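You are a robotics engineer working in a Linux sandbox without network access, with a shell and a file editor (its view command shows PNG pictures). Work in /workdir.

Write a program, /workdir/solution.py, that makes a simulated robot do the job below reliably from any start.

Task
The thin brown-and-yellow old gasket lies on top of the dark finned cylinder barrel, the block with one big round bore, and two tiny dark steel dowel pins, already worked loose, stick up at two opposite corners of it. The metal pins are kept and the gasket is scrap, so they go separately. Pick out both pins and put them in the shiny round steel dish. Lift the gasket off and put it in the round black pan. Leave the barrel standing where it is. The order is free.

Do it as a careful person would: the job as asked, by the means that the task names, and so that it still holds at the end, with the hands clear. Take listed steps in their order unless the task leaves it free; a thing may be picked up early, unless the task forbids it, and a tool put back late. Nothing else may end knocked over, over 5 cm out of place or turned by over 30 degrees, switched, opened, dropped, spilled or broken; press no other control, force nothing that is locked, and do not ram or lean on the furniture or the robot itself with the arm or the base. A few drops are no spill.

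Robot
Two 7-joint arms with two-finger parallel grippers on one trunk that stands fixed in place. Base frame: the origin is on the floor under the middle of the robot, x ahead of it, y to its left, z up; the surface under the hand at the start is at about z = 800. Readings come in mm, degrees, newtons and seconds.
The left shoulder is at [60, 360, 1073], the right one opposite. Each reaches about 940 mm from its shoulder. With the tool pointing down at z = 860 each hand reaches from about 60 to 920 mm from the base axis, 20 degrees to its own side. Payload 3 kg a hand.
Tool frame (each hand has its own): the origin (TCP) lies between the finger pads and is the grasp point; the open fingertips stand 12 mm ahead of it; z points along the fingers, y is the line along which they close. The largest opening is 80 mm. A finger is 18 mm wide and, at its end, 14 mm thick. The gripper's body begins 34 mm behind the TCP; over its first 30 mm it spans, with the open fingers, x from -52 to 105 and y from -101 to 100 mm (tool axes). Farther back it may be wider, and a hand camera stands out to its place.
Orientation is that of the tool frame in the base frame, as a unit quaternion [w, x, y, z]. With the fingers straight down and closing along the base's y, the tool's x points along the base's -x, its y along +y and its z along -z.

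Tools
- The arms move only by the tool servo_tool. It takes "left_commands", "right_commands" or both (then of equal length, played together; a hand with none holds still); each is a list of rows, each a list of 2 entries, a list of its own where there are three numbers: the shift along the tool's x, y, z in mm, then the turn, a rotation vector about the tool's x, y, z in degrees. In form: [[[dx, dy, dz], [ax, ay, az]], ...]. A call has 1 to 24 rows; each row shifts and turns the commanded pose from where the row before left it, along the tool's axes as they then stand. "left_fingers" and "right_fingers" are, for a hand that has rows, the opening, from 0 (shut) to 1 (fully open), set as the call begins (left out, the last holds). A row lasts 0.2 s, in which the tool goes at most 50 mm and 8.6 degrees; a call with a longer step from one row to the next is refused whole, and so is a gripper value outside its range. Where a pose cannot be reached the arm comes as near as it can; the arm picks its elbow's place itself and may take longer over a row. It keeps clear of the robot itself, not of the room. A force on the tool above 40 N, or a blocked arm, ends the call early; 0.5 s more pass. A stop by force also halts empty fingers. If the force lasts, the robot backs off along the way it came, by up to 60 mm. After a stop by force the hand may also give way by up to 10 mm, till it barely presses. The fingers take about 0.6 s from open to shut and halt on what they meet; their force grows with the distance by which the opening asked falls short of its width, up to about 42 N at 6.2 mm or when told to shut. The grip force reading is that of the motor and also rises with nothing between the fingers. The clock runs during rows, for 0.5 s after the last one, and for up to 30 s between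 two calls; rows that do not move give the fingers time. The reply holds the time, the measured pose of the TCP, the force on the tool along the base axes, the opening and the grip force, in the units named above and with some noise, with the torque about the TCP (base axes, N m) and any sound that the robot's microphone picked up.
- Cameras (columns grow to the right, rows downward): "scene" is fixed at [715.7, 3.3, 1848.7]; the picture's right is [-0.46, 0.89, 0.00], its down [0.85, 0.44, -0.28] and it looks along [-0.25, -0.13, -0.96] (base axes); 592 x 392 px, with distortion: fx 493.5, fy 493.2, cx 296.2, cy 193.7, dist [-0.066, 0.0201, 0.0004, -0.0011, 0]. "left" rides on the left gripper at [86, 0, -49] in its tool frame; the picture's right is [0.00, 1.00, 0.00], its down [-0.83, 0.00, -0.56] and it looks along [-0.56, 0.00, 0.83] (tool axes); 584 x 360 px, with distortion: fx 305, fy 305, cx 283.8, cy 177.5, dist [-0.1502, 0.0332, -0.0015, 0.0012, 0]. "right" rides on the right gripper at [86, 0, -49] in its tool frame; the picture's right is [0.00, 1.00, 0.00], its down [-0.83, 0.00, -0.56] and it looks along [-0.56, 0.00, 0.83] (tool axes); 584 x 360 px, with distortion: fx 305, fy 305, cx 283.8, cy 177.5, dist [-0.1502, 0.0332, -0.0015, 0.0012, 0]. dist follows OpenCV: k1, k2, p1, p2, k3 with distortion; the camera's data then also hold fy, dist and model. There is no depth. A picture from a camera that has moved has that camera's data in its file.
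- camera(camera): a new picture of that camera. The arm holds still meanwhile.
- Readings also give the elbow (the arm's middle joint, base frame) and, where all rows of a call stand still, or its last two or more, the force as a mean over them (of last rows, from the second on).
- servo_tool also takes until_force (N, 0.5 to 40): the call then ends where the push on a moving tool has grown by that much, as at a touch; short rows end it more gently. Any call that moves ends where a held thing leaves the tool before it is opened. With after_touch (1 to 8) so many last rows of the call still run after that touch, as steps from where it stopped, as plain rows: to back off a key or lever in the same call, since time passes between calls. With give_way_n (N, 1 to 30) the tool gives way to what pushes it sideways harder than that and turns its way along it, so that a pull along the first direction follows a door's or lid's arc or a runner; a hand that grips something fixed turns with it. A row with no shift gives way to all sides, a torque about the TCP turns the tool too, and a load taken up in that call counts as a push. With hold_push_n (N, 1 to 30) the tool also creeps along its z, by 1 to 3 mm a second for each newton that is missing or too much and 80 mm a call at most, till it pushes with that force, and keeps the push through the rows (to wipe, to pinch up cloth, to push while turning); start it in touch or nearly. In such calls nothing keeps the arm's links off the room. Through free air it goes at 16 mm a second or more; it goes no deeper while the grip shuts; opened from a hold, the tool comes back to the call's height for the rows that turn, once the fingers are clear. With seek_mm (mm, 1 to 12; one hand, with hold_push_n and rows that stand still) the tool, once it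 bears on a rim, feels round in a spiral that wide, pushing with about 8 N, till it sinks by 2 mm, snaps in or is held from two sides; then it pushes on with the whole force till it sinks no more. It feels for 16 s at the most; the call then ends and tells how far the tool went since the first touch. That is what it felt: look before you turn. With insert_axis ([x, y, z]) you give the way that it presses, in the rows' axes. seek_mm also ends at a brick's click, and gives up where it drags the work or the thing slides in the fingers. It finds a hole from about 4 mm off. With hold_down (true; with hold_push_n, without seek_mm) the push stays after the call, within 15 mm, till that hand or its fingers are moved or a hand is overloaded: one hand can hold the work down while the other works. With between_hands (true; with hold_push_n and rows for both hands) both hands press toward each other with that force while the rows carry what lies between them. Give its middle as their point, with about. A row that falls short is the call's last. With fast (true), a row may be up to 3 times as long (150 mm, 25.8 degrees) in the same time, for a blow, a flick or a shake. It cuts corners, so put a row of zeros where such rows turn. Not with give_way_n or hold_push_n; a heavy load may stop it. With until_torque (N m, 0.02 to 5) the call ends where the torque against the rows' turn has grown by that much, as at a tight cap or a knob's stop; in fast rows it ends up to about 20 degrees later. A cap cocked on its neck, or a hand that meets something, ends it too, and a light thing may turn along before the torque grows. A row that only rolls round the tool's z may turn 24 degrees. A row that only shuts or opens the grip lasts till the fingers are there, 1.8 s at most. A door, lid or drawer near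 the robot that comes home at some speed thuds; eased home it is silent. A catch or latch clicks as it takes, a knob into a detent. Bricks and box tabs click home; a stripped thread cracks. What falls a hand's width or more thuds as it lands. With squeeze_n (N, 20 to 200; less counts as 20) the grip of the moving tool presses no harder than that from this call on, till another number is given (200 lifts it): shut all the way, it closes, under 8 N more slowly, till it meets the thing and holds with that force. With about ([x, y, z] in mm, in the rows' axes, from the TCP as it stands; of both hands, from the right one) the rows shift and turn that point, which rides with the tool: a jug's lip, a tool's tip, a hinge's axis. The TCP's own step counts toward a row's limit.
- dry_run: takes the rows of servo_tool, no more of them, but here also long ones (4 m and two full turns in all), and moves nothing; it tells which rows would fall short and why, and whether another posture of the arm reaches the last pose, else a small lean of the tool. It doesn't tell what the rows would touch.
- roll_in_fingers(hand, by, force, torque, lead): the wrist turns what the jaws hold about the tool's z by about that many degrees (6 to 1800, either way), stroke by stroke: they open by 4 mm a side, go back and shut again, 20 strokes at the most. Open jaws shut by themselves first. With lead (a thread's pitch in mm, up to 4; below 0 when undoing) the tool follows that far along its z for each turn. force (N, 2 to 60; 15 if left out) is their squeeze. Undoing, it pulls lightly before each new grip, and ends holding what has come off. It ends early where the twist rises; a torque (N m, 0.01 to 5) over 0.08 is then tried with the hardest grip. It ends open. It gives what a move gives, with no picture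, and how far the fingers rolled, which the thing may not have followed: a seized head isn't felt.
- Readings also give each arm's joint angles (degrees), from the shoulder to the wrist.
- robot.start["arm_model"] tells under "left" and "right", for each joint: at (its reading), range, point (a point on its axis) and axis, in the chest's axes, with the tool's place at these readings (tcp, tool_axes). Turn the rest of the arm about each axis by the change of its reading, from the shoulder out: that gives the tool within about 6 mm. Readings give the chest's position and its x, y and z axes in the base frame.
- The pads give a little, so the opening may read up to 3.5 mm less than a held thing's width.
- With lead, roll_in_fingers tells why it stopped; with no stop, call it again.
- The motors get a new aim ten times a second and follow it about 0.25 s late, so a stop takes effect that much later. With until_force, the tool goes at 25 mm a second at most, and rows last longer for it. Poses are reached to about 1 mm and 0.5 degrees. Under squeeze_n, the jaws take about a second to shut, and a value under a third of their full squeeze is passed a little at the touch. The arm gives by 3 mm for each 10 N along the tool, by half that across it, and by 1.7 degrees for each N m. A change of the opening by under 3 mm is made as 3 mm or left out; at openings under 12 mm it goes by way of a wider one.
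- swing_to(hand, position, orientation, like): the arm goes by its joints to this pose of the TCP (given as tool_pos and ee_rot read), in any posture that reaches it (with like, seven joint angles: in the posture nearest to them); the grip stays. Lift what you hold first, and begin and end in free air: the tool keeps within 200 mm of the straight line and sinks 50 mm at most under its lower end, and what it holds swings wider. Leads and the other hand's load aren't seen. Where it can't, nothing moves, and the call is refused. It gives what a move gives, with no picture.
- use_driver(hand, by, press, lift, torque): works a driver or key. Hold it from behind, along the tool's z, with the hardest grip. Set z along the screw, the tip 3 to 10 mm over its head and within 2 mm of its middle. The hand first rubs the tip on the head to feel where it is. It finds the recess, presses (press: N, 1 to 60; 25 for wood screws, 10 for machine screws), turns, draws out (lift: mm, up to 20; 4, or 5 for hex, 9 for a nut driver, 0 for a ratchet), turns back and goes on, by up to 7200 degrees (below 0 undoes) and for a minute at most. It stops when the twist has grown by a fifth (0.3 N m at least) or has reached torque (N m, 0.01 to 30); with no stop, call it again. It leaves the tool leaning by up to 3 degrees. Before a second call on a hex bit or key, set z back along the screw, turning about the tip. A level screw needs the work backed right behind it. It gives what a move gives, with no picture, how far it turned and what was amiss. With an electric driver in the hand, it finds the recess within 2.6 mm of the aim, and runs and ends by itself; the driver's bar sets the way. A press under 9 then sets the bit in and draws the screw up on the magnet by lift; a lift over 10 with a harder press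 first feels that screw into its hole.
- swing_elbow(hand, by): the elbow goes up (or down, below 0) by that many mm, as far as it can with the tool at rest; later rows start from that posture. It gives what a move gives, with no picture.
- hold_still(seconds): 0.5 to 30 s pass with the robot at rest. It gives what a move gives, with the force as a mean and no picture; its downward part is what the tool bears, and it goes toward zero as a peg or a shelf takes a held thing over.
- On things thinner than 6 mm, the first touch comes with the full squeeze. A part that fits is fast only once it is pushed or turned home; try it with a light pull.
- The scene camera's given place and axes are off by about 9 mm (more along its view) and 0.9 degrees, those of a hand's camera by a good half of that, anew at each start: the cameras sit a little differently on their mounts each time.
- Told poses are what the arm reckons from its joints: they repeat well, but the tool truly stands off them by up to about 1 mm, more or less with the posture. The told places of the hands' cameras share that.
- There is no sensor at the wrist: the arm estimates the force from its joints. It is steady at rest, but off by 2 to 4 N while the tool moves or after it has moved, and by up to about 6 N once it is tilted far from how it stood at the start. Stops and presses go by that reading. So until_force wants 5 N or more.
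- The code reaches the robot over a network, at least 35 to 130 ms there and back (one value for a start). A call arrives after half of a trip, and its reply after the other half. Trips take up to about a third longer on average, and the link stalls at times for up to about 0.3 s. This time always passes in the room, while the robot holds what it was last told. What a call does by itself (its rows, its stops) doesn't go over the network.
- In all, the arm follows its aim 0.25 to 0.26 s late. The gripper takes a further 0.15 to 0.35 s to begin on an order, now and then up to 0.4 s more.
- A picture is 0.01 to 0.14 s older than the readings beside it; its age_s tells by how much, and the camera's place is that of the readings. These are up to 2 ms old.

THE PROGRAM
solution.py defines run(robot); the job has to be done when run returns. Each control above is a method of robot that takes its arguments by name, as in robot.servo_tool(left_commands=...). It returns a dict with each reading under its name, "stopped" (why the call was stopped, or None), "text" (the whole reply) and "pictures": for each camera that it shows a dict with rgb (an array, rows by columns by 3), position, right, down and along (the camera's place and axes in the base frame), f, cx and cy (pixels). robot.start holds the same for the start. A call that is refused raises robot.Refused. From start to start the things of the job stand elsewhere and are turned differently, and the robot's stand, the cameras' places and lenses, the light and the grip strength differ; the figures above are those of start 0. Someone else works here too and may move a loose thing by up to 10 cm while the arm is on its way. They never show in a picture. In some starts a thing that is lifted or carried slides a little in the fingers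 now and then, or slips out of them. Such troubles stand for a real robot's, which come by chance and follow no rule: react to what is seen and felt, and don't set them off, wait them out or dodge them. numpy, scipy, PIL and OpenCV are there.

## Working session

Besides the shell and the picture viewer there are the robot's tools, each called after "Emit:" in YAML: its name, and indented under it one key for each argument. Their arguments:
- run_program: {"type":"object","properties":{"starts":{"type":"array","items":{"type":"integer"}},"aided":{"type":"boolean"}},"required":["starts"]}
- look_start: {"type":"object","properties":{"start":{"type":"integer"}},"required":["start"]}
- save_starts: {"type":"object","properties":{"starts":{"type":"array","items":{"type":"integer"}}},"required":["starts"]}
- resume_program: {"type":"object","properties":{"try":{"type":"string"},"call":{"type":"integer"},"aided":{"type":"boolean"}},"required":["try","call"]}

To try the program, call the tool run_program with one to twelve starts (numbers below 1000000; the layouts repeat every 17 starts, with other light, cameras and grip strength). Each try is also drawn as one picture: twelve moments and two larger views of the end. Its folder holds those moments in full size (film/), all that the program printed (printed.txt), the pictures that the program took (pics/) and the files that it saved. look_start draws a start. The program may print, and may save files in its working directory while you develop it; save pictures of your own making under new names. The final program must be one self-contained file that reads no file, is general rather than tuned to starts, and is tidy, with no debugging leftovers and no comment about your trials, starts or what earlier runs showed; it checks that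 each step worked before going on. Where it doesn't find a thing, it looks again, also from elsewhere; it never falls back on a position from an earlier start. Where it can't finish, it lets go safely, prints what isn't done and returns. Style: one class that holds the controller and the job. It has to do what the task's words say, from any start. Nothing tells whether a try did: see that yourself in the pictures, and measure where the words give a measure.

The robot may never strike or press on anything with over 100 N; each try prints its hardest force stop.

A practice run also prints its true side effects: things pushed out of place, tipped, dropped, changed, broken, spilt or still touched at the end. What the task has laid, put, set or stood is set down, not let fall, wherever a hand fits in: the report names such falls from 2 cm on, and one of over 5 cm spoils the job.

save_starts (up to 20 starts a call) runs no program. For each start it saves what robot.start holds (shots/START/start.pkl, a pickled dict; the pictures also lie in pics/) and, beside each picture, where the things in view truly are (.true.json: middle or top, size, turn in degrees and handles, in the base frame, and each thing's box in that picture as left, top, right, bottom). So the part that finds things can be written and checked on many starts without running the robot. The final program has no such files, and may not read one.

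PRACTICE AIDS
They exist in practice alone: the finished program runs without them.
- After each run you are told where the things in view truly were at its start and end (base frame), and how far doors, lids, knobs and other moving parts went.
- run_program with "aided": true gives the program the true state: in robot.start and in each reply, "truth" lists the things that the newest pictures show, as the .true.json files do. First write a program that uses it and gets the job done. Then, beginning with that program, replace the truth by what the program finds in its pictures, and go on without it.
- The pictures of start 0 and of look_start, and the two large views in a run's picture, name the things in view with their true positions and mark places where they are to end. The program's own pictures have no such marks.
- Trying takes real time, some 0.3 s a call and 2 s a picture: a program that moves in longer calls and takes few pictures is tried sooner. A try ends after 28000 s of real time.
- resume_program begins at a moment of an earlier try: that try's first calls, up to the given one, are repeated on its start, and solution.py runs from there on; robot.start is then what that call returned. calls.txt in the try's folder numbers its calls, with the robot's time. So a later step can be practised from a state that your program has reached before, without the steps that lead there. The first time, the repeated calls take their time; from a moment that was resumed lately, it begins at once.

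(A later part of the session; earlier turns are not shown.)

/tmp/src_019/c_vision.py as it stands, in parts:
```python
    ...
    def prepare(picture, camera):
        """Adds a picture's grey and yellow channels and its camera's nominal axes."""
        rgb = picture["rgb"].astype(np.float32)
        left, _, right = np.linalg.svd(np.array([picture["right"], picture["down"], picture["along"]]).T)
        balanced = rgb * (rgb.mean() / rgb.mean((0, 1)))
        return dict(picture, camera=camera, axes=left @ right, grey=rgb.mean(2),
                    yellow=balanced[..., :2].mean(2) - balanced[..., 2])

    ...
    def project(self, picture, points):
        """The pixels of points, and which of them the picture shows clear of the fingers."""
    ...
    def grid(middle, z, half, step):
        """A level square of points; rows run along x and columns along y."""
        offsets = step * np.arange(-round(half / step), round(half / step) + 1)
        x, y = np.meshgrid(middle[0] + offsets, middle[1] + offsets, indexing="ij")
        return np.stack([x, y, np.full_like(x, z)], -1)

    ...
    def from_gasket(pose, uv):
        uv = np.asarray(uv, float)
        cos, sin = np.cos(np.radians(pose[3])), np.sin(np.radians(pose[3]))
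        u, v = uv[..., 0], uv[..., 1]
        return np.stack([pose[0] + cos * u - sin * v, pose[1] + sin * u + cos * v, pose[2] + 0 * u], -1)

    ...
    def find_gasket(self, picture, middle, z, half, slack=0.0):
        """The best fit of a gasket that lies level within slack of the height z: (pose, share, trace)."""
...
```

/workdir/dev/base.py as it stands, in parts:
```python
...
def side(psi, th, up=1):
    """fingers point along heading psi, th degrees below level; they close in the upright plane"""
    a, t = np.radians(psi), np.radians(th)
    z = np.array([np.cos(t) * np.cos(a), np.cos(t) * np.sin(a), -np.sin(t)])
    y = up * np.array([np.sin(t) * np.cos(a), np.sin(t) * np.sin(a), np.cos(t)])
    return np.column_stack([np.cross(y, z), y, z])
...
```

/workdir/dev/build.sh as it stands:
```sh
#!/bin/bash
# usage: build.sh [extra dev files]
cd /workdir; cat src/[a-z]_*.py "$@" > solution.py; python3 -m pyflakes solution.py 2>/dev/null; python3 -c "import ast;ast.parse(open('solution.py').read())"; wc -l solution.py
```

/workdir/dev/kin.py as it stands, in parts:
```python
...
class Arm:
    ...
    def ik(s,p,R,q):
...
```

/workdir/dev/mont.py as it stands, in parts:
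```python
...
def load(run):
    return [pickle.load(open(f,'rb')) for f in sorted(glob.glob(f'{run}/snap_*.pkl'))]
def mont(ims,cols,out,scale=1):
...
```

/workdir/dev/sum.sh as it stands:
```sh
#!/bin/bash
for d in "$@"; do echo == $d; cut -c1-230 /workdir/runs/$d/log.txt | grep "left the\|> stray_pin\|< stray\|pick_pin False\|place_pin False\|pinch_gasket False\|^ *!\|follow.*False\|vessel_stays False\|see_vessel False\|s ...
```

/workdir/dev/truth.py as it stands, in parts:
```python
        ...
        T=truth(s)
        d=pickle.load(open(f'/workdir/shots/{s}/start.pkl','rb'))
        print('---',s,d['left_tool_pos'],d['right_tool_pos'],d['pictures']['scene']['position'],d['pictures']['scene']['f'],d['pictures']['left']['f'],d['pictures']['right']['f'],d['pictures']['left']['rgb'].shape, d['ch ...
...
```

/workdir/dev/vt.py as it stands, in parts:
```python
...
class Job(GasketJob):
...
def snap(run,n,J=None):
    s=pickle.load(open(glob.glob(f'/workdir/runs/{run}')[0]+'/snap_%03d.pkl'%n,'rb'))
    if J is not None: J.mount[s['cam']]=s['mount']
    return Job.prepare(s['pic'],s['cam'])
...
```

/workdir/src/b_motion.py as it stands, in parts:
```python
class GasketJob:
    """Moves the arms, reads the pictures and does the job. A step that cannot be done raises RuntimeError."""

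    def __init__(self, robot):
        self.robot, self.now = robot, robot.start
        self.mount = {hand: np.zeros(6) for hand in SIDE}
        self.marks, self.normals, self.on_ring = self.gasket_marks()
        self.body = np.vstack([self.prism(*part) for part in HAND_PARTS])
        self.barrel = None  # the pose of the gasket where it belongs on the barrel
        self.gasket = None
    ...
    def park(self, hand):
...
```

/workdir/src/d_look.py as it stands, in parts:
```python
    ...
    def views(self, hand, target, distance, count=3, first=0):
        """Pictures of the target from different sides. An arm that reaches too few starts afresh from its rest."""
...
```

Emit:
run_program:
  starts: [43,44,45,46,47,48,49,50,51,52,53,54]

```text
start 43: the program ran to its end; ended at 276 s after 223 calls; force stops 0; side effects: none; picture: runs/024_start43/film.png
truly, at the start (base frame, mm): dowel pin middle [645.0, -80.0, 896.0], turned -90.0 degrees; steel parts dish middle [797.0, -366.0, 821.0], turned -69.0 degrees; dowel pin middle [615.0, -20.0, 896.0], turned -90.0 degrees; old head gasket middle [645.0, -56.0, 889.0], turned -90.0 degrees; drain pan middle [545.0, 305.0, 826.0], turned 126.0 degrees; cylinder barrel middle [640.0, -52.0, 844.0], turned -90.0 degrees
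truly, at the end (base frame, mm): dowel pin middle [765.0, -362.0, 821.0], turned -136.0 degrees; steel parts dish middle [797.0, -366.0, 821.0], turned -69.0 degrees; dowel pin middle [800.0, -363.0, 821.0], turned -122.0 degrees; old head gasket middle [548.0, 301.0, 805.0], turned -61.0 degrees; drain pan middle [545.0, 305.0, 826.0], turned 126.0 degrees
Both pins are in the dish.
The gasket is in the pan.

start 44: the program ran to its end; ended at 233 s after 178 calls; force stops 0; side effects: none; picture: runs/024_start44/film.png
truly, at the start (base frame, mm): dowel pin middle [645.0, -130.0, 896.0], turned -90.0 degrees; steel parts dish middle [747.0, -310.0, 821.0], turned 69.0 degrees; dowel pin middle [615.0, -70.0, 896.0], turned -90.0 degrees; old head gasket middle [645.0, -106.0, 889.0], turned -90.0 degrees; drain pan middle [494.0, 119.0, 826.0], turned -52.0 degrees; cylinder barrel middle [640.0, -102.0, 844.0], turned -90.0 degrees; air filter box middle [784.0, 388.0, 843.0], turned -90.0 degrees
truly, at the end (base frame, mm): dowel pin middle [720.0, -314.0, 821.0], turned -100.0 degrees; steel parts dish middle [747.0, -310.0, 821.0], turned 69.0 degrees; dowel pin middle [749.0, -308.0, 821.0], turned -117.0 degrees; old head gasket middle [498.0, 114.0, 805.0], turned -80.0 degrees; drain pan middle [495.0, 119.0, 826.0], turned -52.0 degrees
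Both pins are in the dish.
The gasket is in the pan.

start 45: the program ran to its end; ended at 243 s after 189 calls; force stops 0; side effects: none; picture: runs/024_start45/film.png
truly, at the start (base frame, mm): dowel pin middle [695.0, -30.0, 896.0], turned -90.0 degrees; steel parts dish middle [753.0, -289.0, 821.0], turned 167.0 degrees; dowel pin middle [665.0, 30.0, 896.0], turned -90.0 degrees; old head gasket middle [695.0, -6.0, 889.0], turned -90.0 degrees; drain pan middle [519.0, 220.0, 826.0], turned 129.0 degrees; cylinder barrel middle [690.0, -2.0, 844.0], turned -90.0 degrees
truly, at the end (base frame, mm): dowel pin middle [727.0, -293.0, 821.0], turned -116.0 degrees; steel parts dish middle [753.0, -289.0, 821.0], turned 167.0 degrees; dowel pin middle [755.0, -288.0, 821.0], turned -115.0 degrees; old head gasket middle [522.0, 217.0, 805.0], turned -68.0 degrees; drain pan middle [520.0, 222.0, 826.0], turned 129.0 degrees
Both pins are in the dish.
The gasket is in the pan.

start 46: the program ran to its end; ended at 260 s after 201 calls; force stops 0; side effects: none; picture: runs/024_start46/film.png
truly, at the start (base frame, mm): dowel pin middle [545.0, -30.0, 896.0], turned -90.0 degrees; steel parts dish middle [392.0, -216.0, 821.0], turned -64.0 degrees; dowel pin middle [515.0, 30.0, 896.0], turned -90.0 degrees; old head gasket middle [545.0, -6.0, 889.0], turned -90.0 degrees; drain pan middle [490.0, 198.0, 826.0], turned 140.0 degrees; cylinder barrel middle [540.0, -2.0, 844.0], turned -90.0 degrees; petrol bottle middle [782.0, 79.0, 843.0], turned 149.0 degrees; bottle cap middle [847.0, 188.0, 843.0], turned 149.0 degrees; air filter box middle [684.0, 488.0, 843.0], turned -90.0 degrees
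truly, at the end (base frame, mm): dowel pin middle [370.0, -223.0, 821.0], turned -97.0 degrees; steel parts dish middle [392.0, -216.0, 821.0], turned -64.0 degrees; dowel pin middle [393.0, -213.0, 821.0], turned -111.0 degrees; old head gasket middle [492.0, 194.0, 805.0], turned -72.0 degrees; drain pan middle [490.0, 198.0, 826.0], turned 140.0 degrees; air filter box middle [684.0, 488.0, 843.0], turned -90.0 degrees
Both pins are in the dish.
The gasket is in the pan.

start 47: the program ran to its end; ended at 316 s after 246 calls; force stops 0; side effects: none; picture: runs/024_start47/film.png
truly, at the start (base frame, mm): dowel pin middle [545.0, 20.0, 896.0], turned -90.0 degrees; steel parts dish middle [492.0, -384.0, 821.0], turned -131.0 degrees; dowel pin middle [515.0, 80.0, 896.0], turned -90.0 degrees; old head gasket middle [545.0, 44.0, 889.0], turned -90.0 degrees; drain pan middle [395.0, 318.0, 826.0], turned -150.0 degrees; cylinder barrel middle [540.0, 48.0, 844.0], turned -90.0 degrees; air filter box middle [684.0, 538.0, 843.0], turned -90.0 degrees; bottle cap middle [847.0, 238.0, 843.0], turned 149.0 degrees; petrol bottle middle [782.0, 129.0, 843.0], turned 149.0 degrees; pliers middle [870.0, 420.0, 808.0], turned 38.0 degrees
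truly, at the end (base frame, mm): dowel pin middle [467.0, -380.0, 821.0], turned -138.0 degrees; steel parts dish middle [492.0, -384.0, 821.0], turned -131.0 degrees; dowel pin middle [495.0, -384.0, 821.0], turned -138.0 degrees; old head gasket middle [400.0, 314.0, 805.0], turned -60.0 degrees; drain pan middle [396.0, 318.0, 826.0], turned -150.0 degrees; air filter box middle [684.0, 538.0, 843.0], turned -90.0 degrees; pressure plate middle [634.0, 645.0, 812.0], turned -90.0 degrees
Both pins are in the dish.
The gasket is in the pan.

start 48: the program ran to its end; ended at 260 s after 219 calls; force stops 0; side effects: none; picture: runs/024_start48/film.png
truly, at the start (base frame, mm): dowel pin middle [645.0, -30.0, 896.0], turned -90.0 degrees; steel parts dish middle [614.0, -366.0, 821.0], turned 0.0 degrees; dowel pin middle [615.0, 30.0, 896.0], turned -90.0 degrees; old head gasket middle [645.0, -6.0, 889.0], turned -90.0 degrees; drain pan middle [435.0, 287.0, 826.0], turned 172.0 degrees; cylinder barrel middle [640.0, -2.0, 844.0], turned -90.0 degrees; air filter box middle [784.0, 488.0, 843.0], turned -90.0 degrees; petrol bottle middle [882.0, 79.0, 843.0], turned 149.0 degrees
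truly, at the end (base frame, mm): dowel pin middle [586.0, -366.0, 821.0], turned -122.0 degrees; steel parts dish middle [614.0, -366.0, 821.0], turned 0.0 degrees; dowel pin middle [616.0, -364.0, 821.0], turned -122.0 degrees; old head gasket middle [437.0, 283.0, 805.0], turned -66.0 degrees; drain pan middle [435.0, 287.0, 826.0], turned 172.0 degrees
Both pins are in the dish.
The gasket is in the pan.

start 49: the program ran to its end; ended at 238 s after 190 calls; force stops 0; side effects: none; picture: runs/024_start49/film.png
truly, at the start (base frame, mm): dowel pin middle [645.0, -30.0, 896.0], turned -90.0 degrees; steel parts dish middle [456.0, -62.0, 821.0], turned -85.0 degrees; dowel pin middle [615.0, 30.0, 896.0], turned -90.0 degrees; old head gasket middle [645.0, -6.0, 889.0], turned -90.0 degrees; drain pan middle [511.0, 239.0, 826.0], turned 69.0 degrees; cylinder barrel middle [640.0, -2.0, 844.0], turned -90.0 degrees; air filter box middle [784.0, 488.0, 843.0], turned -90.0 degrees; pressure plate middle [734.0, 595.0, 812.0], turned -90.0 degrees; petrol bottle middle [882.0, 79.0, 843.0], turned 149.0 degrees
truly, at the end (base frame, mm): dowel pin middle [434.0, -77.0, 821.0], turned -84.0 degrees; steel parts dish middle [456.0, -62.0, 821.0], turned -85.0 degrees; dowel pin middle [459.0, -69.0, 818.0], turned -47.0 degrees; old head gasket middle [514.0, 235.0, 805.0], turned -52.0 degrees; drain pan middle [511.0, 239.0, 826.0], turned 69.0 degrees
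Both pins are in the dish.
The gasket is in the pan.

start 50: the program ran to its end; ended at 349 s after 281 calls; force stops 0; side effects: none; picture: runs/024_start50/film.png
truly, at the start (base frame, mm): dowel pin middle [645.0, 20.0, 896.0], turned -90.0 degrees; steel parts dish middle [453.0, -293.0, 821.0], turned 65.0 degrees; dowel pin middle [615.0, 80.0, 896.0], turned -90.0 degrees; old head gasket middle [645.0, 44.0, 889.0], turned -90.0 degrees; drain pan middle [524.0, 442.0, 826.0], turned -13.0 degrees; cylinder barrel middle [640.0, 48.0, 844.0], turned -90.0 degrees; air filter box middle [784.0, 538.0, 843.0], turned -90.0 degrees
truly, at the end (base frame, mm): dowel pin middle [426.0, -297.0, 821.0], turned -111.0 degrees; steel parts dish middle [453.0, -293.0, 821.0], turned 65.0 degrees; dowel pin middle [455.0, -292.0, 818.0], turned -80.0 degrees; old head gasket middle [511.0, 248.0, 801.0], turned -38.0 degrees; drain pan middle [524.0, 442.0, 826.0], turned -13.0 degrees
Both pins are in the dish.
Not done: the gasket is not in the pan (the gasket is not seen in the pan).

start 51: the program ran to its end; ended at 272 s after 229 calls; force stops 0; side effects: none; picture: runs/024_start51/film.png
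truly, at the start (base frame, mm): dowel pin middle [545.0, -30.0, 896.0], turned -90.0 degrees; steel parts dish middle [684.0, -271.0, 821.0], turned -70.0 degrees; dowel pin middle [515.0, 30.0, 896.0], turned -90.0 degrees; old head gasket middle [545.0, -6.0, 889.0], turned -90.0 degrees; drain pan middle [493.0, 160.0, 826.0], turned 96.0 degrees; cylinder barrel middle [540.0, -2.0, 844.0], turned -90.0 degrees; petrol bottle middle [782.0, 79.0, 843.0], turned 149.0 degrees; bottle cap middle [847.0, 188.0, 843.0], turned 149.0 degrees
truly, at the end (base frame, mm): dowel pin middle [658.0, -274.0, 821.0], turned -112.0 degrees; steel parts dish middle [684.0, -271.0, 821.0], turned -70.0 degrees; dowel pin middle [687.0, -270.0, 821.0], turned -126.0 degrees; old head gasket middle [496.0, 154.0, 805.0], turned -77.0 degrees; drain pan middle [493.0, 160.0, 826.0], turned 96.0 degrees; air filter box middle [684.0, 488.0, 843.0], turned -90.0 degrees
Both pins are in the dish.
The gasket is in the pan.

start 52: the program ran to its end; ended at 248 s after 201 calls; force stops 0; side effects: none; picture: runs/024_start52/film.png
truly, at the start (base frame, mm): dowel pin middle [595.0, -80.0, 896.0], turned -90.0 degrees; steel parts dish middle [496.0, -413.0, 821.0], turned -150.0 degrees; dowel pin middle [565.0, -20.0, 896.0], turned -90.0 degrees; old head gasket middle [595.0, -56.0, 889.0], turned -90.0 degrees; drain pan middle [466.0, 173.0, 826.0], turned 120.0 degrees; cylinder barrel middle [590.0, -52.0, 844.0], turned -90.0 degrees; air filter box middle [734.0, 438.0, 843.0], turned -90.0 degrees; petrol bottle middle [832.0, 29.0, 843.0], turned 149.0 degrees; bottle cap middle [897.0, 138.0, 843.0], turned 149.0 degrees
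truly, at the end (base frame, mm): dowel pin middle [468.0, -405.0, 821.0], turned -128.0 degrees; steel parts dish middle [496.0, -413.0, 821.0], turned -150.0 degrees; dowel pin middle [497.0, -412.0, 821.0], turned -128.0 degrees; old head gasket middle [469.0, 167.0, 805.0], turned -79.0 degrees; drain pan middle [466.0, 173.0, 826.0], turned 120.0 degrees; air filter box middle [734.0, 438.0, 843.0], turned -90.0 degrees; pressure plate middle [684.0, 545.0, 812.0], turned -90.0 degrees
Both pins are in the dish.
The gasket is in the pan.

start 53: the program ran to its end; ended at 277 s after 224 calls; force stops 0; side effects: none; picture: runs/024_start53/film.png
truly, at the start (base frame, mm): dowel pin middle [545.0, 70.0, 896.0], turned -90.0 degrees; steel parts dish middle [764.0, -143.0, 821.0], turned 118.0 degrees; dowel pin middle [515.0, 130.0, 896.0], turned -90.0 degrees; old head gasket middle [545.0, 94.0, 889.0], turned -90.0 degrees; drain pan middle [480.0, 287.0, 826.0], turned 134.0 degrees; cylinder barrel middle [540.0, 98.0, 844.0], turned -90.0 degrees; petrol bottle middle [782.0, 179.0, 843.0], turned 149.0 degrees
truly, at the end (base frame, mm): dowel pin middle [738.0, -152.0, 821.0], turned -117.0 degrees; steel parts dish middle [764.0, -143.0, 821.0], turned 118.0 degrees; dowel pin middle [766.0, -143.0, 821.0], turned -118.0 degrees; old head gasket middle [484.0, 285.0, 805.0], turned -58.0 degrees; drain pan middle [481.0, 289.0, 826.0], turned 134.0 degrees; air filter box middle [684.0, 588.0, 843.0], turned -90.0 degrees
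Both pins are in the dish.
The gasket is in the pan.

start 54: the program ran to its end; ended at 232 s after 183 calls; force stops 0; side effects: none; picture: runs/024_start54/film.png
truly, at the start (base frame, mm): dowel pin middle [695.0, -80.0, 896.0], turned -90.0 degrees; steel parts dish middle [517.0, -349.0, 821.0], turned -68.0 degrees; dowel pin middle [665.0, -20.0, 896.0], turned -90.0 degrees; old head gasket middle [695.0, -56.0, 889.0], turned -90.0 degrees; drain pan middle [595.0, 124.0, 826.0], turned -10.0 degrees; cylinder barrel middle [690.0, -52.0, 844.0], turned -90.0 degrees; petrol bottle middle [932.0, 29.0, 843.0], turned 149.0 degrees
truly, at the end (base frame, mm): dowel pin middle [493.0, -352.0, 821.0], turned -120.0 degrees; steel parts dish middle [517.0, -349.0, 821.0], turned -68.0 degrees; dowel pin middle [520.0, -348.0, 821.0], turned -119.0 degrees; old head gasket middle [597.0, 118.0, 805.0], turned -76.0 degrees; drain pan middle [595.0, 124.0, 826.0], turned -10.0 degrees
Both pins are in the dish.
The gasket is in the pan.
```

```bash
cd /workdir; dev/sum.sh $(cd runs; ls -d 024_*) | cut -c1-170; sed -n '/> pinch_gasket/,$p' runs/024_start50/log.txt | grep -v "picture left" | cut -c1-235 | head -40
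```

```text
== 024_start43
    < vessel_stays False
== 024_start44
== 024_start45
== 024_start46
    < vessel_stays False
== 024_start47
      follow right ([468.0, -380.6, 834.7],z[-0.0, -0.01, -1.0]) 5.00 -> False | t68.8 p[467.0, -380.3, 854.0] F[-0.8, -1.6, 1.3] w0.0 the held thing left the tool; t q[-
  < place_pin False
    > stray_pin right [467.3, -380.6, 842.3] 3
    < stray_pin None
    follow left ([367.5, 330.4, 1080.0],z[0.49, 0.32, -0.81]) 30.00 -> False | t298.8 p[367.6, 331.0, 1037.1] F[2.1, -2.6, -1.3] w80.0  q[139, 43, -132, 150, -164, -32, 1
== 024_start48
    < vessel_stays False
    < vessel_stays False
== 024_start49
== 024_start50
    < vessel_stays False
      follow right ([456.0, -291.7, 872.0],z[0.0, 0.0, -1.0]) 14.00 -> False | t104.0 p[497.4, 56.4, 871.8] F[-1.3, 0.3, -0.2] w0.0  the held thing left the tool;  q[20, 
  < place_pin False
    > stray_pin right [497.4, 56.4, 871.8] 3
    < stray_pin (1.35,[506.4, 73.9, 800.0],150)
    < pick_pin False
    > stray_pin right [497.4, 56.4, 871.8] 3
    < stray_pin (1.36,[509.4, 163.9, 800.0],150)
      follow right ([456.0, -291.7, 872.0],z[0.0, 0.0, -1.0]) 14.00 -> False | t176.1 p[505.4, 136.6, 849.8] F[-1.8, 0.4, -0.8] w0.0 the held thing left the tool; t q[47,
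  < place_pin False
    > stray_pin right [505.4, 136.6, 849.8] 3
    < stray_pin (1.43,[507.9, 156.6, 800.0],150)
    follow left ([498.3, 451.8, 996.2],z[0.38, 0.45, -0.81]) 16.00 -> False | t329.5 p[527.6, 304.1, 996.2] F[0.4, -0.3, -0.2] w0.0 the held thing left the tool; t q[13, 
    < see_gasket False
  ! move_gasket RuntimeError('the gasket is not seen in the pan')
== 024_start51
    < vessel_stays False
      follow right ([688.0, -269.7, 872.0],z[0.0, 0.0, -1.0]) 14.00 -> False | t89.0 p[443.0, -161.0, 849.1] F[-1.6, -0.7, -1.3] w0.0 the held thing left the tool; t q[17
  < place_pin False
    > stray_pin right [443.0, -161.0, 849.1] 3
    < stray_pin (2.52,[424.5, -151.5, 800.0],None)
    < vessel_stays False
== 024_start52
    < vessel_stays False
== 024_start53
      follow right ([737.2, -152.2, 872.0],z[0.0, 0.0, -1.0]) 14.00 -> False | t46.1 p[617.0, -83.6, 849.4] F[-0.4, 1.3, -0.7] w0.0  the held thing left the tool;  q[20, 
  < place_pin False
    > stray_pin right [617.0, -83.6, 849.4] 3
    < stray_pin (2.36,[600.5, -71.6, 800.0],None)
    < vessel_stays False
== 024_start54
    > pinch_gasket left ([571.4, 72.0, 893.6],z[0.87, 0.01, -0.5]) 360.46
      > line_up left (([546.4, 71.8, 893.6],z[0.87, 0.01, -0.5]),([571.4, 72.0, 893.6],z[0.87, 0.01, -0.5]),([571.4, 72.0, 938.6],z[0.87, 0.01, -0.5]))
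        > swing left ([546.4, 71.8, 1080.0],z[0.87, 0.01, -0.5]) (45,20,-10,..7,55)
          follow left ([576.6, 46.8, 1080.0],z[0.0, 0.0, -1.0]) 30.00 -> True | t308.0 p[576.2, 46.9, 1079.9] F[-0.6, 1.0, -0.8] w80.0  q[26, 9, 5, 105, -1, 65, 32]
        < swing True | t311.0 p[546.3, 72.0, 1079.7] F[1.8, 0.2, -0.2] w80.0  q[27, -7, 5, 136, -98, 28, 28]
      < line_up True
      follow left ([546.4, 71.8, 933.6],z[0.87, 0.01, -0.5]) -> True | t312.5 p[545.4, 71.3, 934.2] F[-0.4, 0.2, 1.1] w30.4  q[28, 9, 6, 136, -121, 36, 56]
      follow left ([546.4, 71.8, 893.6],z[0.87, 0.01, -0.5]) 5.00 -> True | t314.8 p[546.3, 71.9, 892.7] F[0.8, 0.1, 1.6] w30.4  q[28, 15, 7, 135, -125, 39, 60]
      follow left ([571.4, 72.0, 893.6],z[0.87, 0.01, -0.5]) 3.00 -> True | t317.2 p[571.8, 72.0, 893.3] F[-0.9, -0.3, -0.1] w30.4  q[27, 17, 6, 131, -125, 38, 59]
      grip left 0 -> None | t319.6 p[572.7, 72.7, 896.5] F[0.4, 0.3, 3.6] w7.4 
      follow left ([571.4, 72.0, 938.6],z[0.87, 0.01, -0.5]) 4.00 -> True | t322.7 p[571.3, 71.1, 936.4] F[-0.1, 0.6, 0.2] w1.2  q[26, 12, 6, 132, -121, 34, 53]
      > holds_gasket left
      < holds_gasket True
    < pinch_gasket True
  < take_gasket [-26.0, 0.0, 40.1]
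  > lay_gasket left [-26.0, 0.0, 40.1]
    follow left ([498.3, 451.8, 996.2],z[0.38, 0.45, -0.81]) 16.00 -> False | t329.5 p[527.6, 304.1, 996.2] F[0.4, -0.3, -0.2] w0.0 the held thing left the tool; t q[13, -13, -6, 152, -85, 26, 24]
    > holds_gasket left
    < holds_gasket False
  < lay_gasket None
  > swing left ([420.0, 470.0, 1150.0],z[0.0, -0.0, -1.0]) (0,-20,0,..7,0)
    follow left ([527.6, 304.0, 1080.0],z[0.62, 0.34, -0.71]) 30.00 -> True | t332.9 p[527.5, 304.0, 1080.4] F[0.3, 1.3, -1.2] w0.0  q[16, -24, -6, 151, -65, 31, 2]
  < swing True | t334.9 p[420.2, 470.2, 1149.9] F[0.6, 0.2, -0.1] w0.0  q[12, -36, -23, 138, -14, 76, -23]
  > gasket_in_pan left
    > see_vessel left pan
      follow left ([514.3, 448.8, 1019.5],z[-0.21, 0.15, -0.97]) -> True | t338.2 p[514.2, 448.7, 1019.2] F[-0.2, 2.4, 1.1] w79.8  q[18, -5, -25, 130, -13, 66, -35]
      find_vessel pic pan [524.0, 442.0, 853.0] 150 -> [524.0, 440.0, 853.0] cpu0.0
    < see_vessel True
    > see_gasket left [524.0, 440.0, 805.0] 45
      follow left ([493.2, 440.0, 927.7],z[0.0, 0.0, -1.0]) -> True | t341.7 p[492.2, 439.7, 928.0] F[-0.3, 1.2, 0.9] w79.8  q[15, -5, -26, 148, -4, 36, -7]
      find_gasket pic [524.0, 440.0, 805.0] 805.00 45 8 -> ([506.8, 406.0, 813.4, 30.5],0.35) cpu0.3
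      follow left ([526.2, 438.4, 929.6],z[-0.21, 0.15, -0.97]) -> True | t345.4 p[526.3, 438.6, 929.2] F[-1.1, 1.3, 0.0] w79.8  q[16, 5, -23, 133, -9, 53, -35]
      find_gasket pic [524.0, 440.0, 805.0] 805.00 45 8 -> ([558.9, 453.6, 803.6, 57.6],0.35) cpu0.3
    < see_gasket False
  < gasket_in_pan False
  ! move_gasket RuntimeError('the gasket is not seen in the pan')
> let_go left
  follow left ([420.0, 470.0, 1150.0],z[0.0, -0.0, -1.0]) -> True | t349.4 p[419.2, 470.0, 1149.8] F[0.1, 1.5, 0.1] w79.8  q[10, -36, -22, 139, -13, 75, -24]
< let_go None
> let_go right
```

View /workdir/runs/024_start50/film.png

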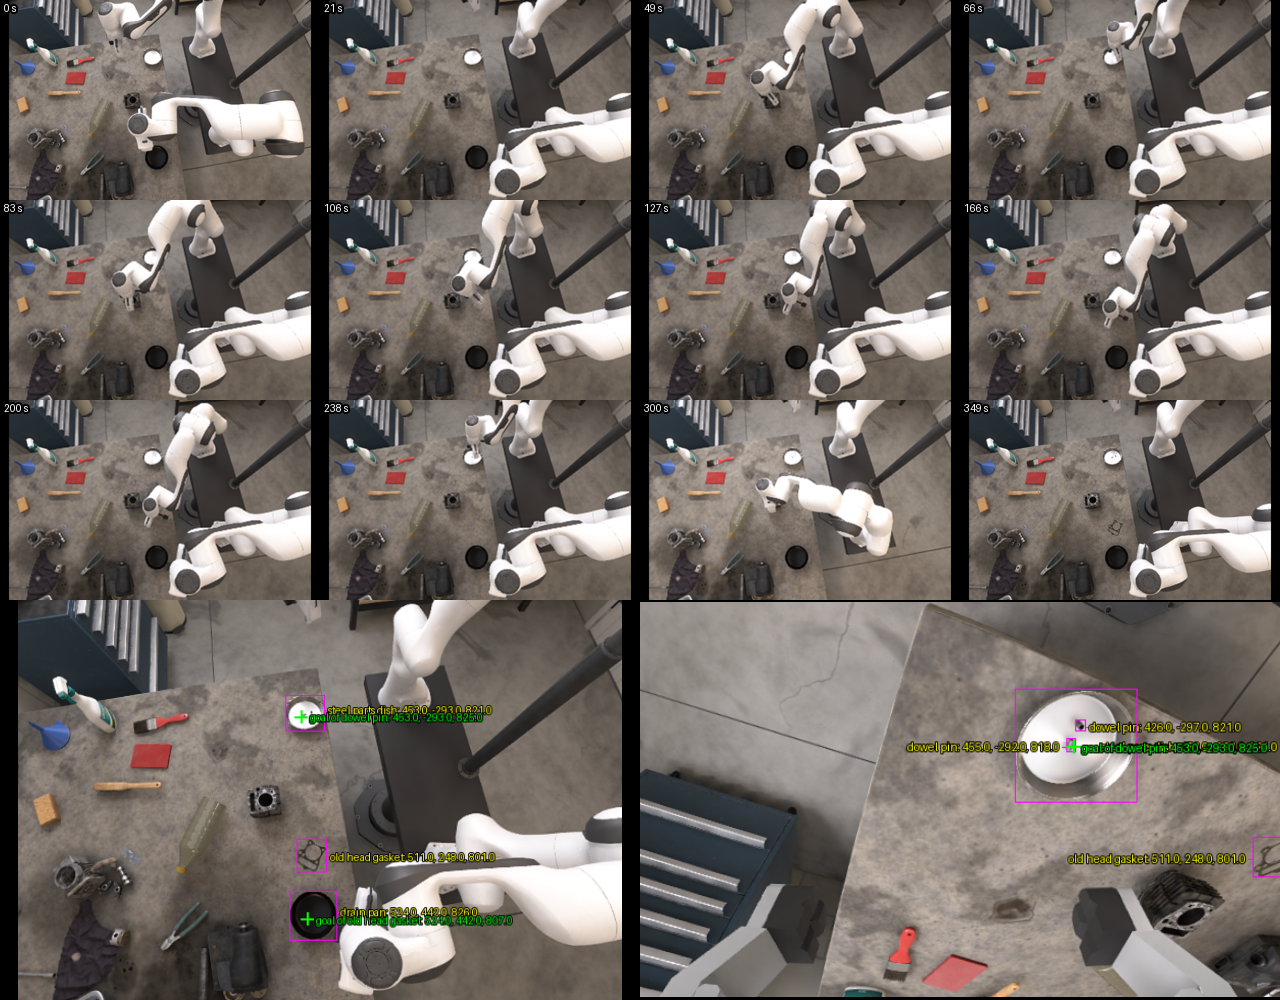

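```bash
cd /workdir; cat dev/mont.py | head -20; sed -n 1,60p dev/kin.py; cat > /tmp/a.py <<'E'
exec(open('/workdir/dev/vt.py').read())
J=Job(); ims=[]
for s,z in ((4,800),(4,740),(16,800),(3,800)):
    st=pickle.load(open(f'shots/{s}/start.pkl','rb')); p=J.prepare(st['pictures']['scene'],'scene')
    g=J.grid((300,0),z,500,2.0); u,v,sh=J.project(p,g)
    im=cv2.remap(np.ascontiguousarray(p['rgb']),u,v,cv2.INTER_LINEAR)[:351]
    for x in range(-200,501,100):
        r=(x+200)//2; cv2.line(im,(0,r),(15,r),(255,0,0),1); cv2.putText(im,str(x),(18,r+4),0,.35,(255,255,0),1)
    ims.append(im)
mont(ims,2,'v.png',1.4)
E
python3 /tmp/a.py
```

```text
import sys,pickle,glob,cv2,numpy as np
def load(run):
    return [pickle.load(open(f,'rb')) for f in sorted(glob.glob(f'{run}/snap_*.pkl'))]
def mont(ims,cols,out,scale=1):
    h=max(i.shape[0] for i in ims); w=max(i.shape[1] for i in ims)
    rows=(len(ims)+cols-1)//cols
    M=np.zeros((rows*h,cols*w,3),np.uint8)
    for k,i in enumerate(ims):
        if i.ndim==2: i=np.dstack([i]*3)
        M[k//cols*h:k//cols*h+i.shape[0],k%cols*w:k%cols*w+i.shape[1]]=i
    if scale!=1: M=cv2.resize(M,None,fx=scale,fy=scale,interpolation=cv2.INTER_CUBIC if scale>1 else cv2.INTER_AREA)
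    cv2.imwrite(out,M[...,::-1])
if __name__=='__main__':
    S=load(sys.argv[1])
    idx=list(map(int,sys.argv[4].split(','))) if len(sys.argv)>4 else range(len(S))
    mont([S[i]['pic']['rgb'] for i in idx],int(sys.argv[2]),'/workdir/dev/v.png',float(sys.argv[3]))
import sys; sys.path.insert(0,'/workdir/dev')
import numpy as np,pickle
from scipy.spatial.transform import Rotation as Rot
from base import down,side
D=pickle.load(open('/workdir/shots/0/start.pkl','rb'))
def rod(a,t):
    K=np.array([[0,-a[2],a[1]],[a[2],0,-a[0]],[-a[1],a[0],0]]); return np.eye(3)+np.sin(t)*K+(1-np.cos(t))*K@K
class Arm:
    def __init__(s,h):
        m=D['arm_model'][h]; s.at=np.radians(m['at']); s.rg=np.radians(m['range']); s.P=np.array(m['point'])+[0,0,1073]; s.A=np.array(m['axis']); s.A/=np.linalg.norm(s.A,axis=1)[:,None]
        s.tcp=np.array(m['tcp'])+[0,0,1073]; s.T=np.array(m['tool_axes']).T
    def fk(s,q):
        R=np.eye(3); t=np.zeros(3); P=[];A=[]
        for i in range(7):
            P.append(R@s.P[i]+t); A.append(R@s.A[i])
            Ri=rod(s.A[i],q[i]-s.at[i]); t=t+R@(s.P[i]-Ri@s.P[i]); R=R@Ri
        return R@s.tcp+t,R@s.T,np.array(P),np.array(A)
    def ik(s,p,R,q):
        mid=s.rg.mean(1)
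        for it in range(150):
            x,Q,P,A=s.fk(q)
            e=np.r_[(p-x)/300,Rot.from_matrix(R@Q.T).as_rotvec()]
            J=np.vstack([np.cross(A,x-P).T/300,A.T])
            Ji=J.T@np.linalg.inv(J@J.T+1e-3*np.eye(6))
            g=np.exp(-(q-s.rg[:,0])/.2)-np.exp(-(s.rg[:,1]-q)/.2)
            g=g/max(np.abs(g).max(),.02)*0.08*(it<130)
            dq=Ji@e+(np.eye(7)-Ji@J)@g
            q=np.clip(q+dq*min(1,.3/max(np.abs(dq).max(),1e-9)),s.rg[:,0],s.rg[:,1])
        ok=np.linalg.norm(e)<.003
        return q,(np.degrees(np.minimum(q-s.rg[:,0],s.rg[:,1]-q)).min() if ok else -1),P[3]
if __name__=='__main__':
    L=Arm('left')
    seeds=[np.radians(q) for q in ([-53,-67,106,160,-6,-25,0],[10,-18,9,127,3,70,18],[40,60,-80,140,60,30,-60])]
    def best(p,R): 
        r=max((L.ik(np.array(p,float),R,q) for q in seeds),key=lambda r:r[1]); return r
    for name,th,pts,psis in (('grip',30,[(420,74,893),(470,124,893),(470,-26,893),(570,-76,893),(620,25,893)],(20,0,-20,-40,-60,-80)),('lay',54,[(395,318,883),(444,283,883),(489,176,883),(524,442,883),(595,124,883)],(30,0,-30,-60,-90))):
        for p in pts:
            print(name,p,[(psi,int(r[1]),int(r[2][1]),int(r[2][2])) for psi in psis for r in [best(p,side(psi,th))]])
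```

View /workdir/v.png

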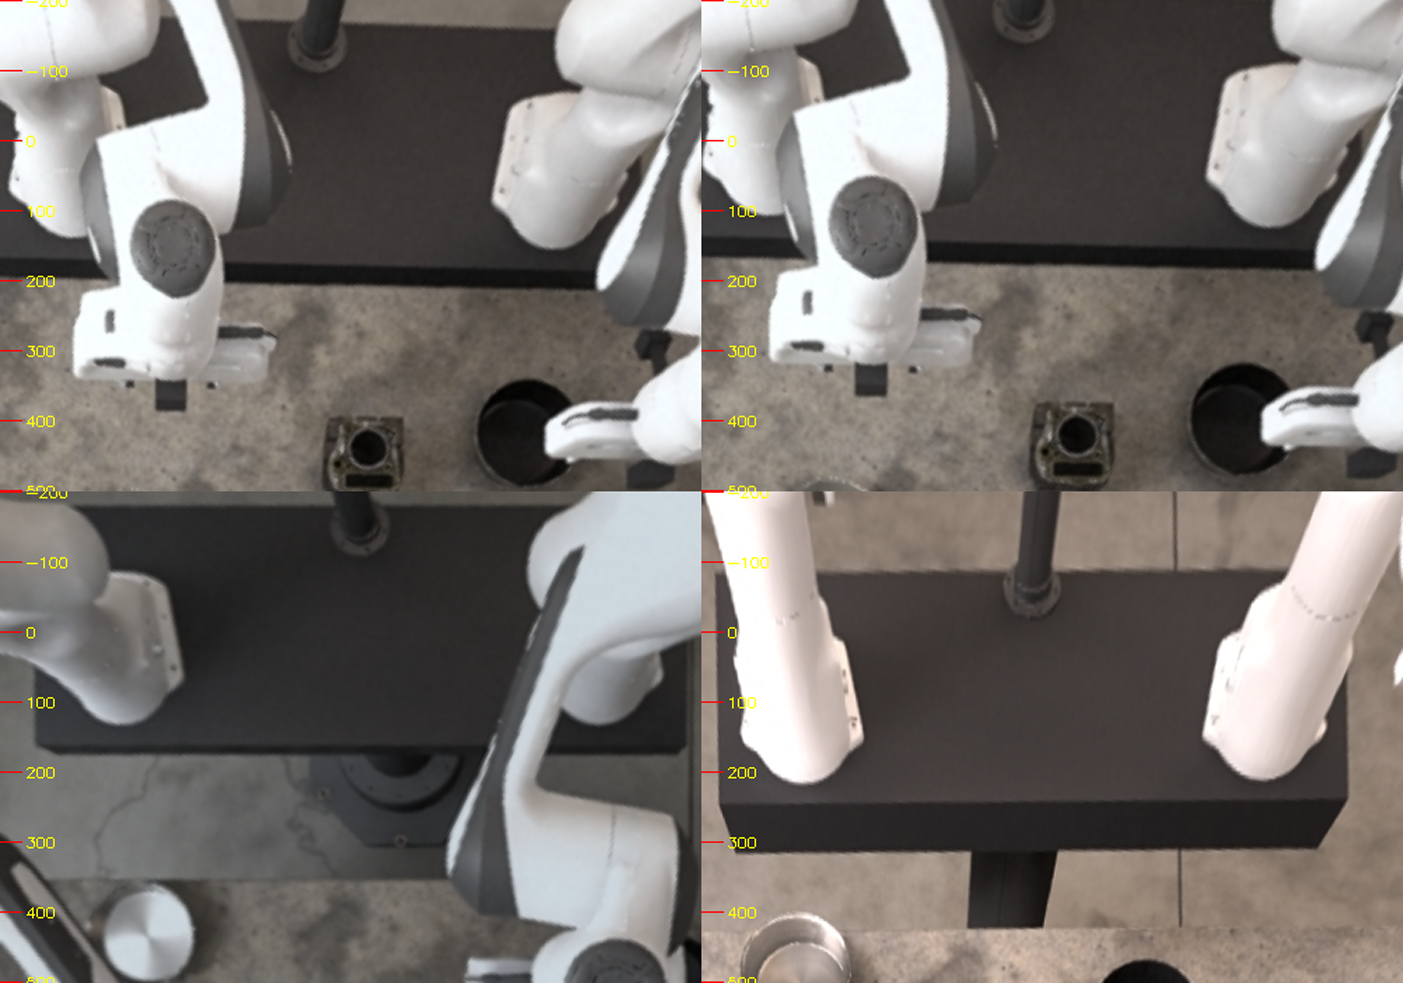

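```bash
cd /workdir; cat > /tmp/k.py <<'E'
import sys; sys.path.insert(0,'/workdir/dev')
from kin import *
L=Arm('left')
seeds=[np.radians(q) for q in ([45, 20, -10, 125, -120, 35, 55], [-53, -67, 106, 160, -6, -25, 0], [-20, 20, 10, 125, 120, 35, -130])]
for x in (205,255,305,405):
    print('edge',x,' headings 20 0 -20 -40 -55')
    for y in (-100,0,80,160,240,320):
        print('  ',y,[[int(L.ik(np.array([x-10,y,804.]),side(psi,32),q)[1]) for q in seeds] for psi in (20,0,-20,-40,-55)])
E
python3 /tmp/k.py; grep -n "329.5" runs/024_start50/calls.txt; grep "calibrate" runs/024_start50/log.txt | tail -1
cat > dev/e14.py <<'E'

def run(robot):
    J = GasketJob(robot)
    J.barrel = np.array([630., 50, 889.5, 0]); J.vessels = {'dish': np.array([453., -293, 841]), 'pan': np.array([524., 442, 853])}
    J.park("left")
    J.views("left", (520, 280, 800), 300, count=2, first=3)
    J.views("left", (511, 248, 800), 190, count=2, first=1)
    J.views("left", (330, 150, 800), 300, count=3, first=0)
E
dev/build.sh dev/trace.py dev/e14.py
```

```text
edge 205  headings 20 0 -20 -40 -55
   -100 [[50, 39, -1], [41, 36, -1], [33, 28, 10], [28, 0, -1], [12, -1, -1]]
   0 [[32, 27, -1], [24, 17, -1], [17, 9, -1], [12, -1, -1], [5, -1, -1]]
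   80 [[19, 13, -1], [12, 5, 4], [6, -1, -1], [0, -1, -1], [-1, -1, -1]]
   160 [[7, 2, -1], [1, -1, 13], [-1, -1, 10], [-1, -1, 0], [-1, -1, -1]]
   240 [[-1, -1, 7], [-1, -1, 5], [-1, -1, -1], [-1, 1, -1], [-1, -1, -1]]
   320 [[4, 4, 0], [-1, -1, -1], [-1, 1, 2], [-1, 4, 1], [-1, -1, -1]]
edge 255  headings 20 0 -20 -40 -55
   -100 [[50, 39, -1], [41, 37, -1], [34, 22, 16], [26, -1, 0], [4, -1, -1]]
   0 [[33, 27, -1], [25, 17, 4], [19, 10, 0], [15, -1, -1], [-1, -1, -1]]
   80 [[20, 13, -1], [13, 5, 11], [7, -1, -1], [3, -1, -1], [-1, -1, -1]]
   160 [[8, 1, 5], [2, 0, 17], [-1, -1, 9], [-1, -1, -1], [-1, -1, -1]]
   240 [[-1, -1, 13], [-1, -1, 8], [-1, -1, -1], [-1, -1, -1], [-1, -1, -1]]
   320 [[-1, -1, 3], [-1, -1, -1], [-1, 1, -1], [-1, -1, -1], [-1, -1, -1]]
edge 305  headings 20 0 -20 -40 -55
   -100 [[51, 39, -1], [43, 40, -1], [37, 16, 17], [19, -1, 2], [-1, -1, -1]]
   0 [[34, 29, -1], [26, 18, 10], [21, 3, 4], [9, -1, -1], [-1, -1, -1]]
   80 [[22, 14, 0], [15, 6, 14], [10, -1, -1], [-1, -1, -1], [-1, -1, -1]]
   160 [[10, 3, 9], [4, -1, 3], [0, -1, -1], [-1, -1, -1], [-1, -1, -1]]
   240 [[1, 0, 16], [-1, -1, 8], [-1, -1, -1], [-1, -1, -1], [-1, -1, -1]]
   320 [[-1, -1, 8], [-1, -1, -1], [-1, -1, -1], [-1, -1, -1], [-1, -1, -1]]
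edge 405  headings 20 0 -20 -40 -55
   -100 [[57, 38, -1], [49, 40, 4], [37, 7, 13], [7, -1, 0], [-1, -1, -1]]
   0 [[40, 37, -1], [34, 20, 23], [24, -1, 7], [-1, -1, -1], [-1, -1, -1]]
   80 [[29, 22, 6], [23, 7, 15], [13, -1, 0], [-1, -1, -1], [-1, -1, -1]]
   160 [[19, 10, 20], [14, -1, 10], [0, -1, -1], [-1, -1, -1], [-1, -1, -1]]
   240 [[11, 2, 17], [7, -1, 0], [-1, -1, -1], [-1, -1, -1], [-1, -1, -1]]
   320 [[5, -1, 8], [-1, -1, -1], [-1, -1, -1], [-1, -1, -1], [23, -1, -1]]
262:262 329.5 s servo_tool
    calibrate  -> ([629.5, 48.2, 889.1, 0.5],0.93) mount [0.2, 2.5, 2.8, 0.2, -0.2, -0.1]
1042 solution.py
```

Emit:
resume_program:
  try: "024_start50"
  call: 262

```text
start 50: the program ran to its end; ended at 362 s after 30 calls; force stops 0; side effects: none; picture: runs/025_start50/film.png
truly, at the start (base frame, mm): dowel pin middle [645.0, 20.0, 896.0], turned -90.0 degrees; steel parts dish middle [453.0, -293.0, 821.0], turned 65.0 degrees; dowel pin middle [615.0, 80.0, 896.0], turned -90.0 degrees; old head gasket middle [645.0, 44.0, 889.0], turned -90.0 degrees; drain pan middle [524.0, 442.0, 826.0], turned -13.0 degrees; cylinder barrel middle [640.0, 48.0, 844.0], turned -90.0 degrees; air filter box middle [784.0, 538.0, 843.0], turned -90.0 degrees
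truly, at the end (base frame, mm): dowel pin middle [426.0, -297.0, 821.0], turned -111.0 degrees; steel parts dish middle [453.0, -293.0, 821.0], turned 65.0 degrees; dowel pin middle [455.0, -292.0, 818.0], turned -80.0 degrees; old head gasket middle [511.0, 248.0, 801.0], turned -38.0 degrees; drain pan middle [524.0, 442.0, 826.0], turned -13.0 degrees; cylinder barrel middle [640.0, 48.0, 844.0], turned -90.0 degrees
```

```bash
cd /workdir; cat > /tmp/a.py <<'E'
exec(open('/workdir/dev/vt.py').read())
J=Job(); J.mount['left']=np.array([0.2, 2.5, 2.8, 0.2, -0.2, -0.1]); ims=[]
P=[snap('025_start50',n) for n in range(1,8)]
for n in (0,2,4,5,6): ims.append(P[n]['rgb'])
for n,half in ((0,130),(1,130),(2,45),(3,45)):
    t=time.time(); r=J.find_gasket(P[n],(520,280) if n<2 else (511,248),801.2,half); print(n,r[:2],time.time()-t)
pose=J.find_gasket(P[2],(511,248),801.2,45)[0]
g=J.from_gasket(pose,J.grid((10,0),0,72,.4)[...,:2]); u,v,sh=J.project(P[2],g)
ims.append(cv2.remap(np.ascontiguousarray(P[2]['rgb']),u,v,cv2.INTER_CUBIC))
mont(ims,3,'v.png',1)
E
python3 /tmp/a.py
```

```text
0 (array([497.2, 237.9, 801.2,  52.8]), np.float64(0.6974169741697417)) 0.06475448608398438
1 (array([497.3, 238.3, 801.2,  52.7]), np.float64(0.5830258302583026)) 0.13114118576049805
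2 (array([496.6, 238. , 801.2,  52.9]), np.float64(0.7453874538745388)) 0.0353696346282959
3 (array([496.5, 237.7, 801.2,  52.8]), np.float64(0.8929889298892989)) 0.0350949764251709
```

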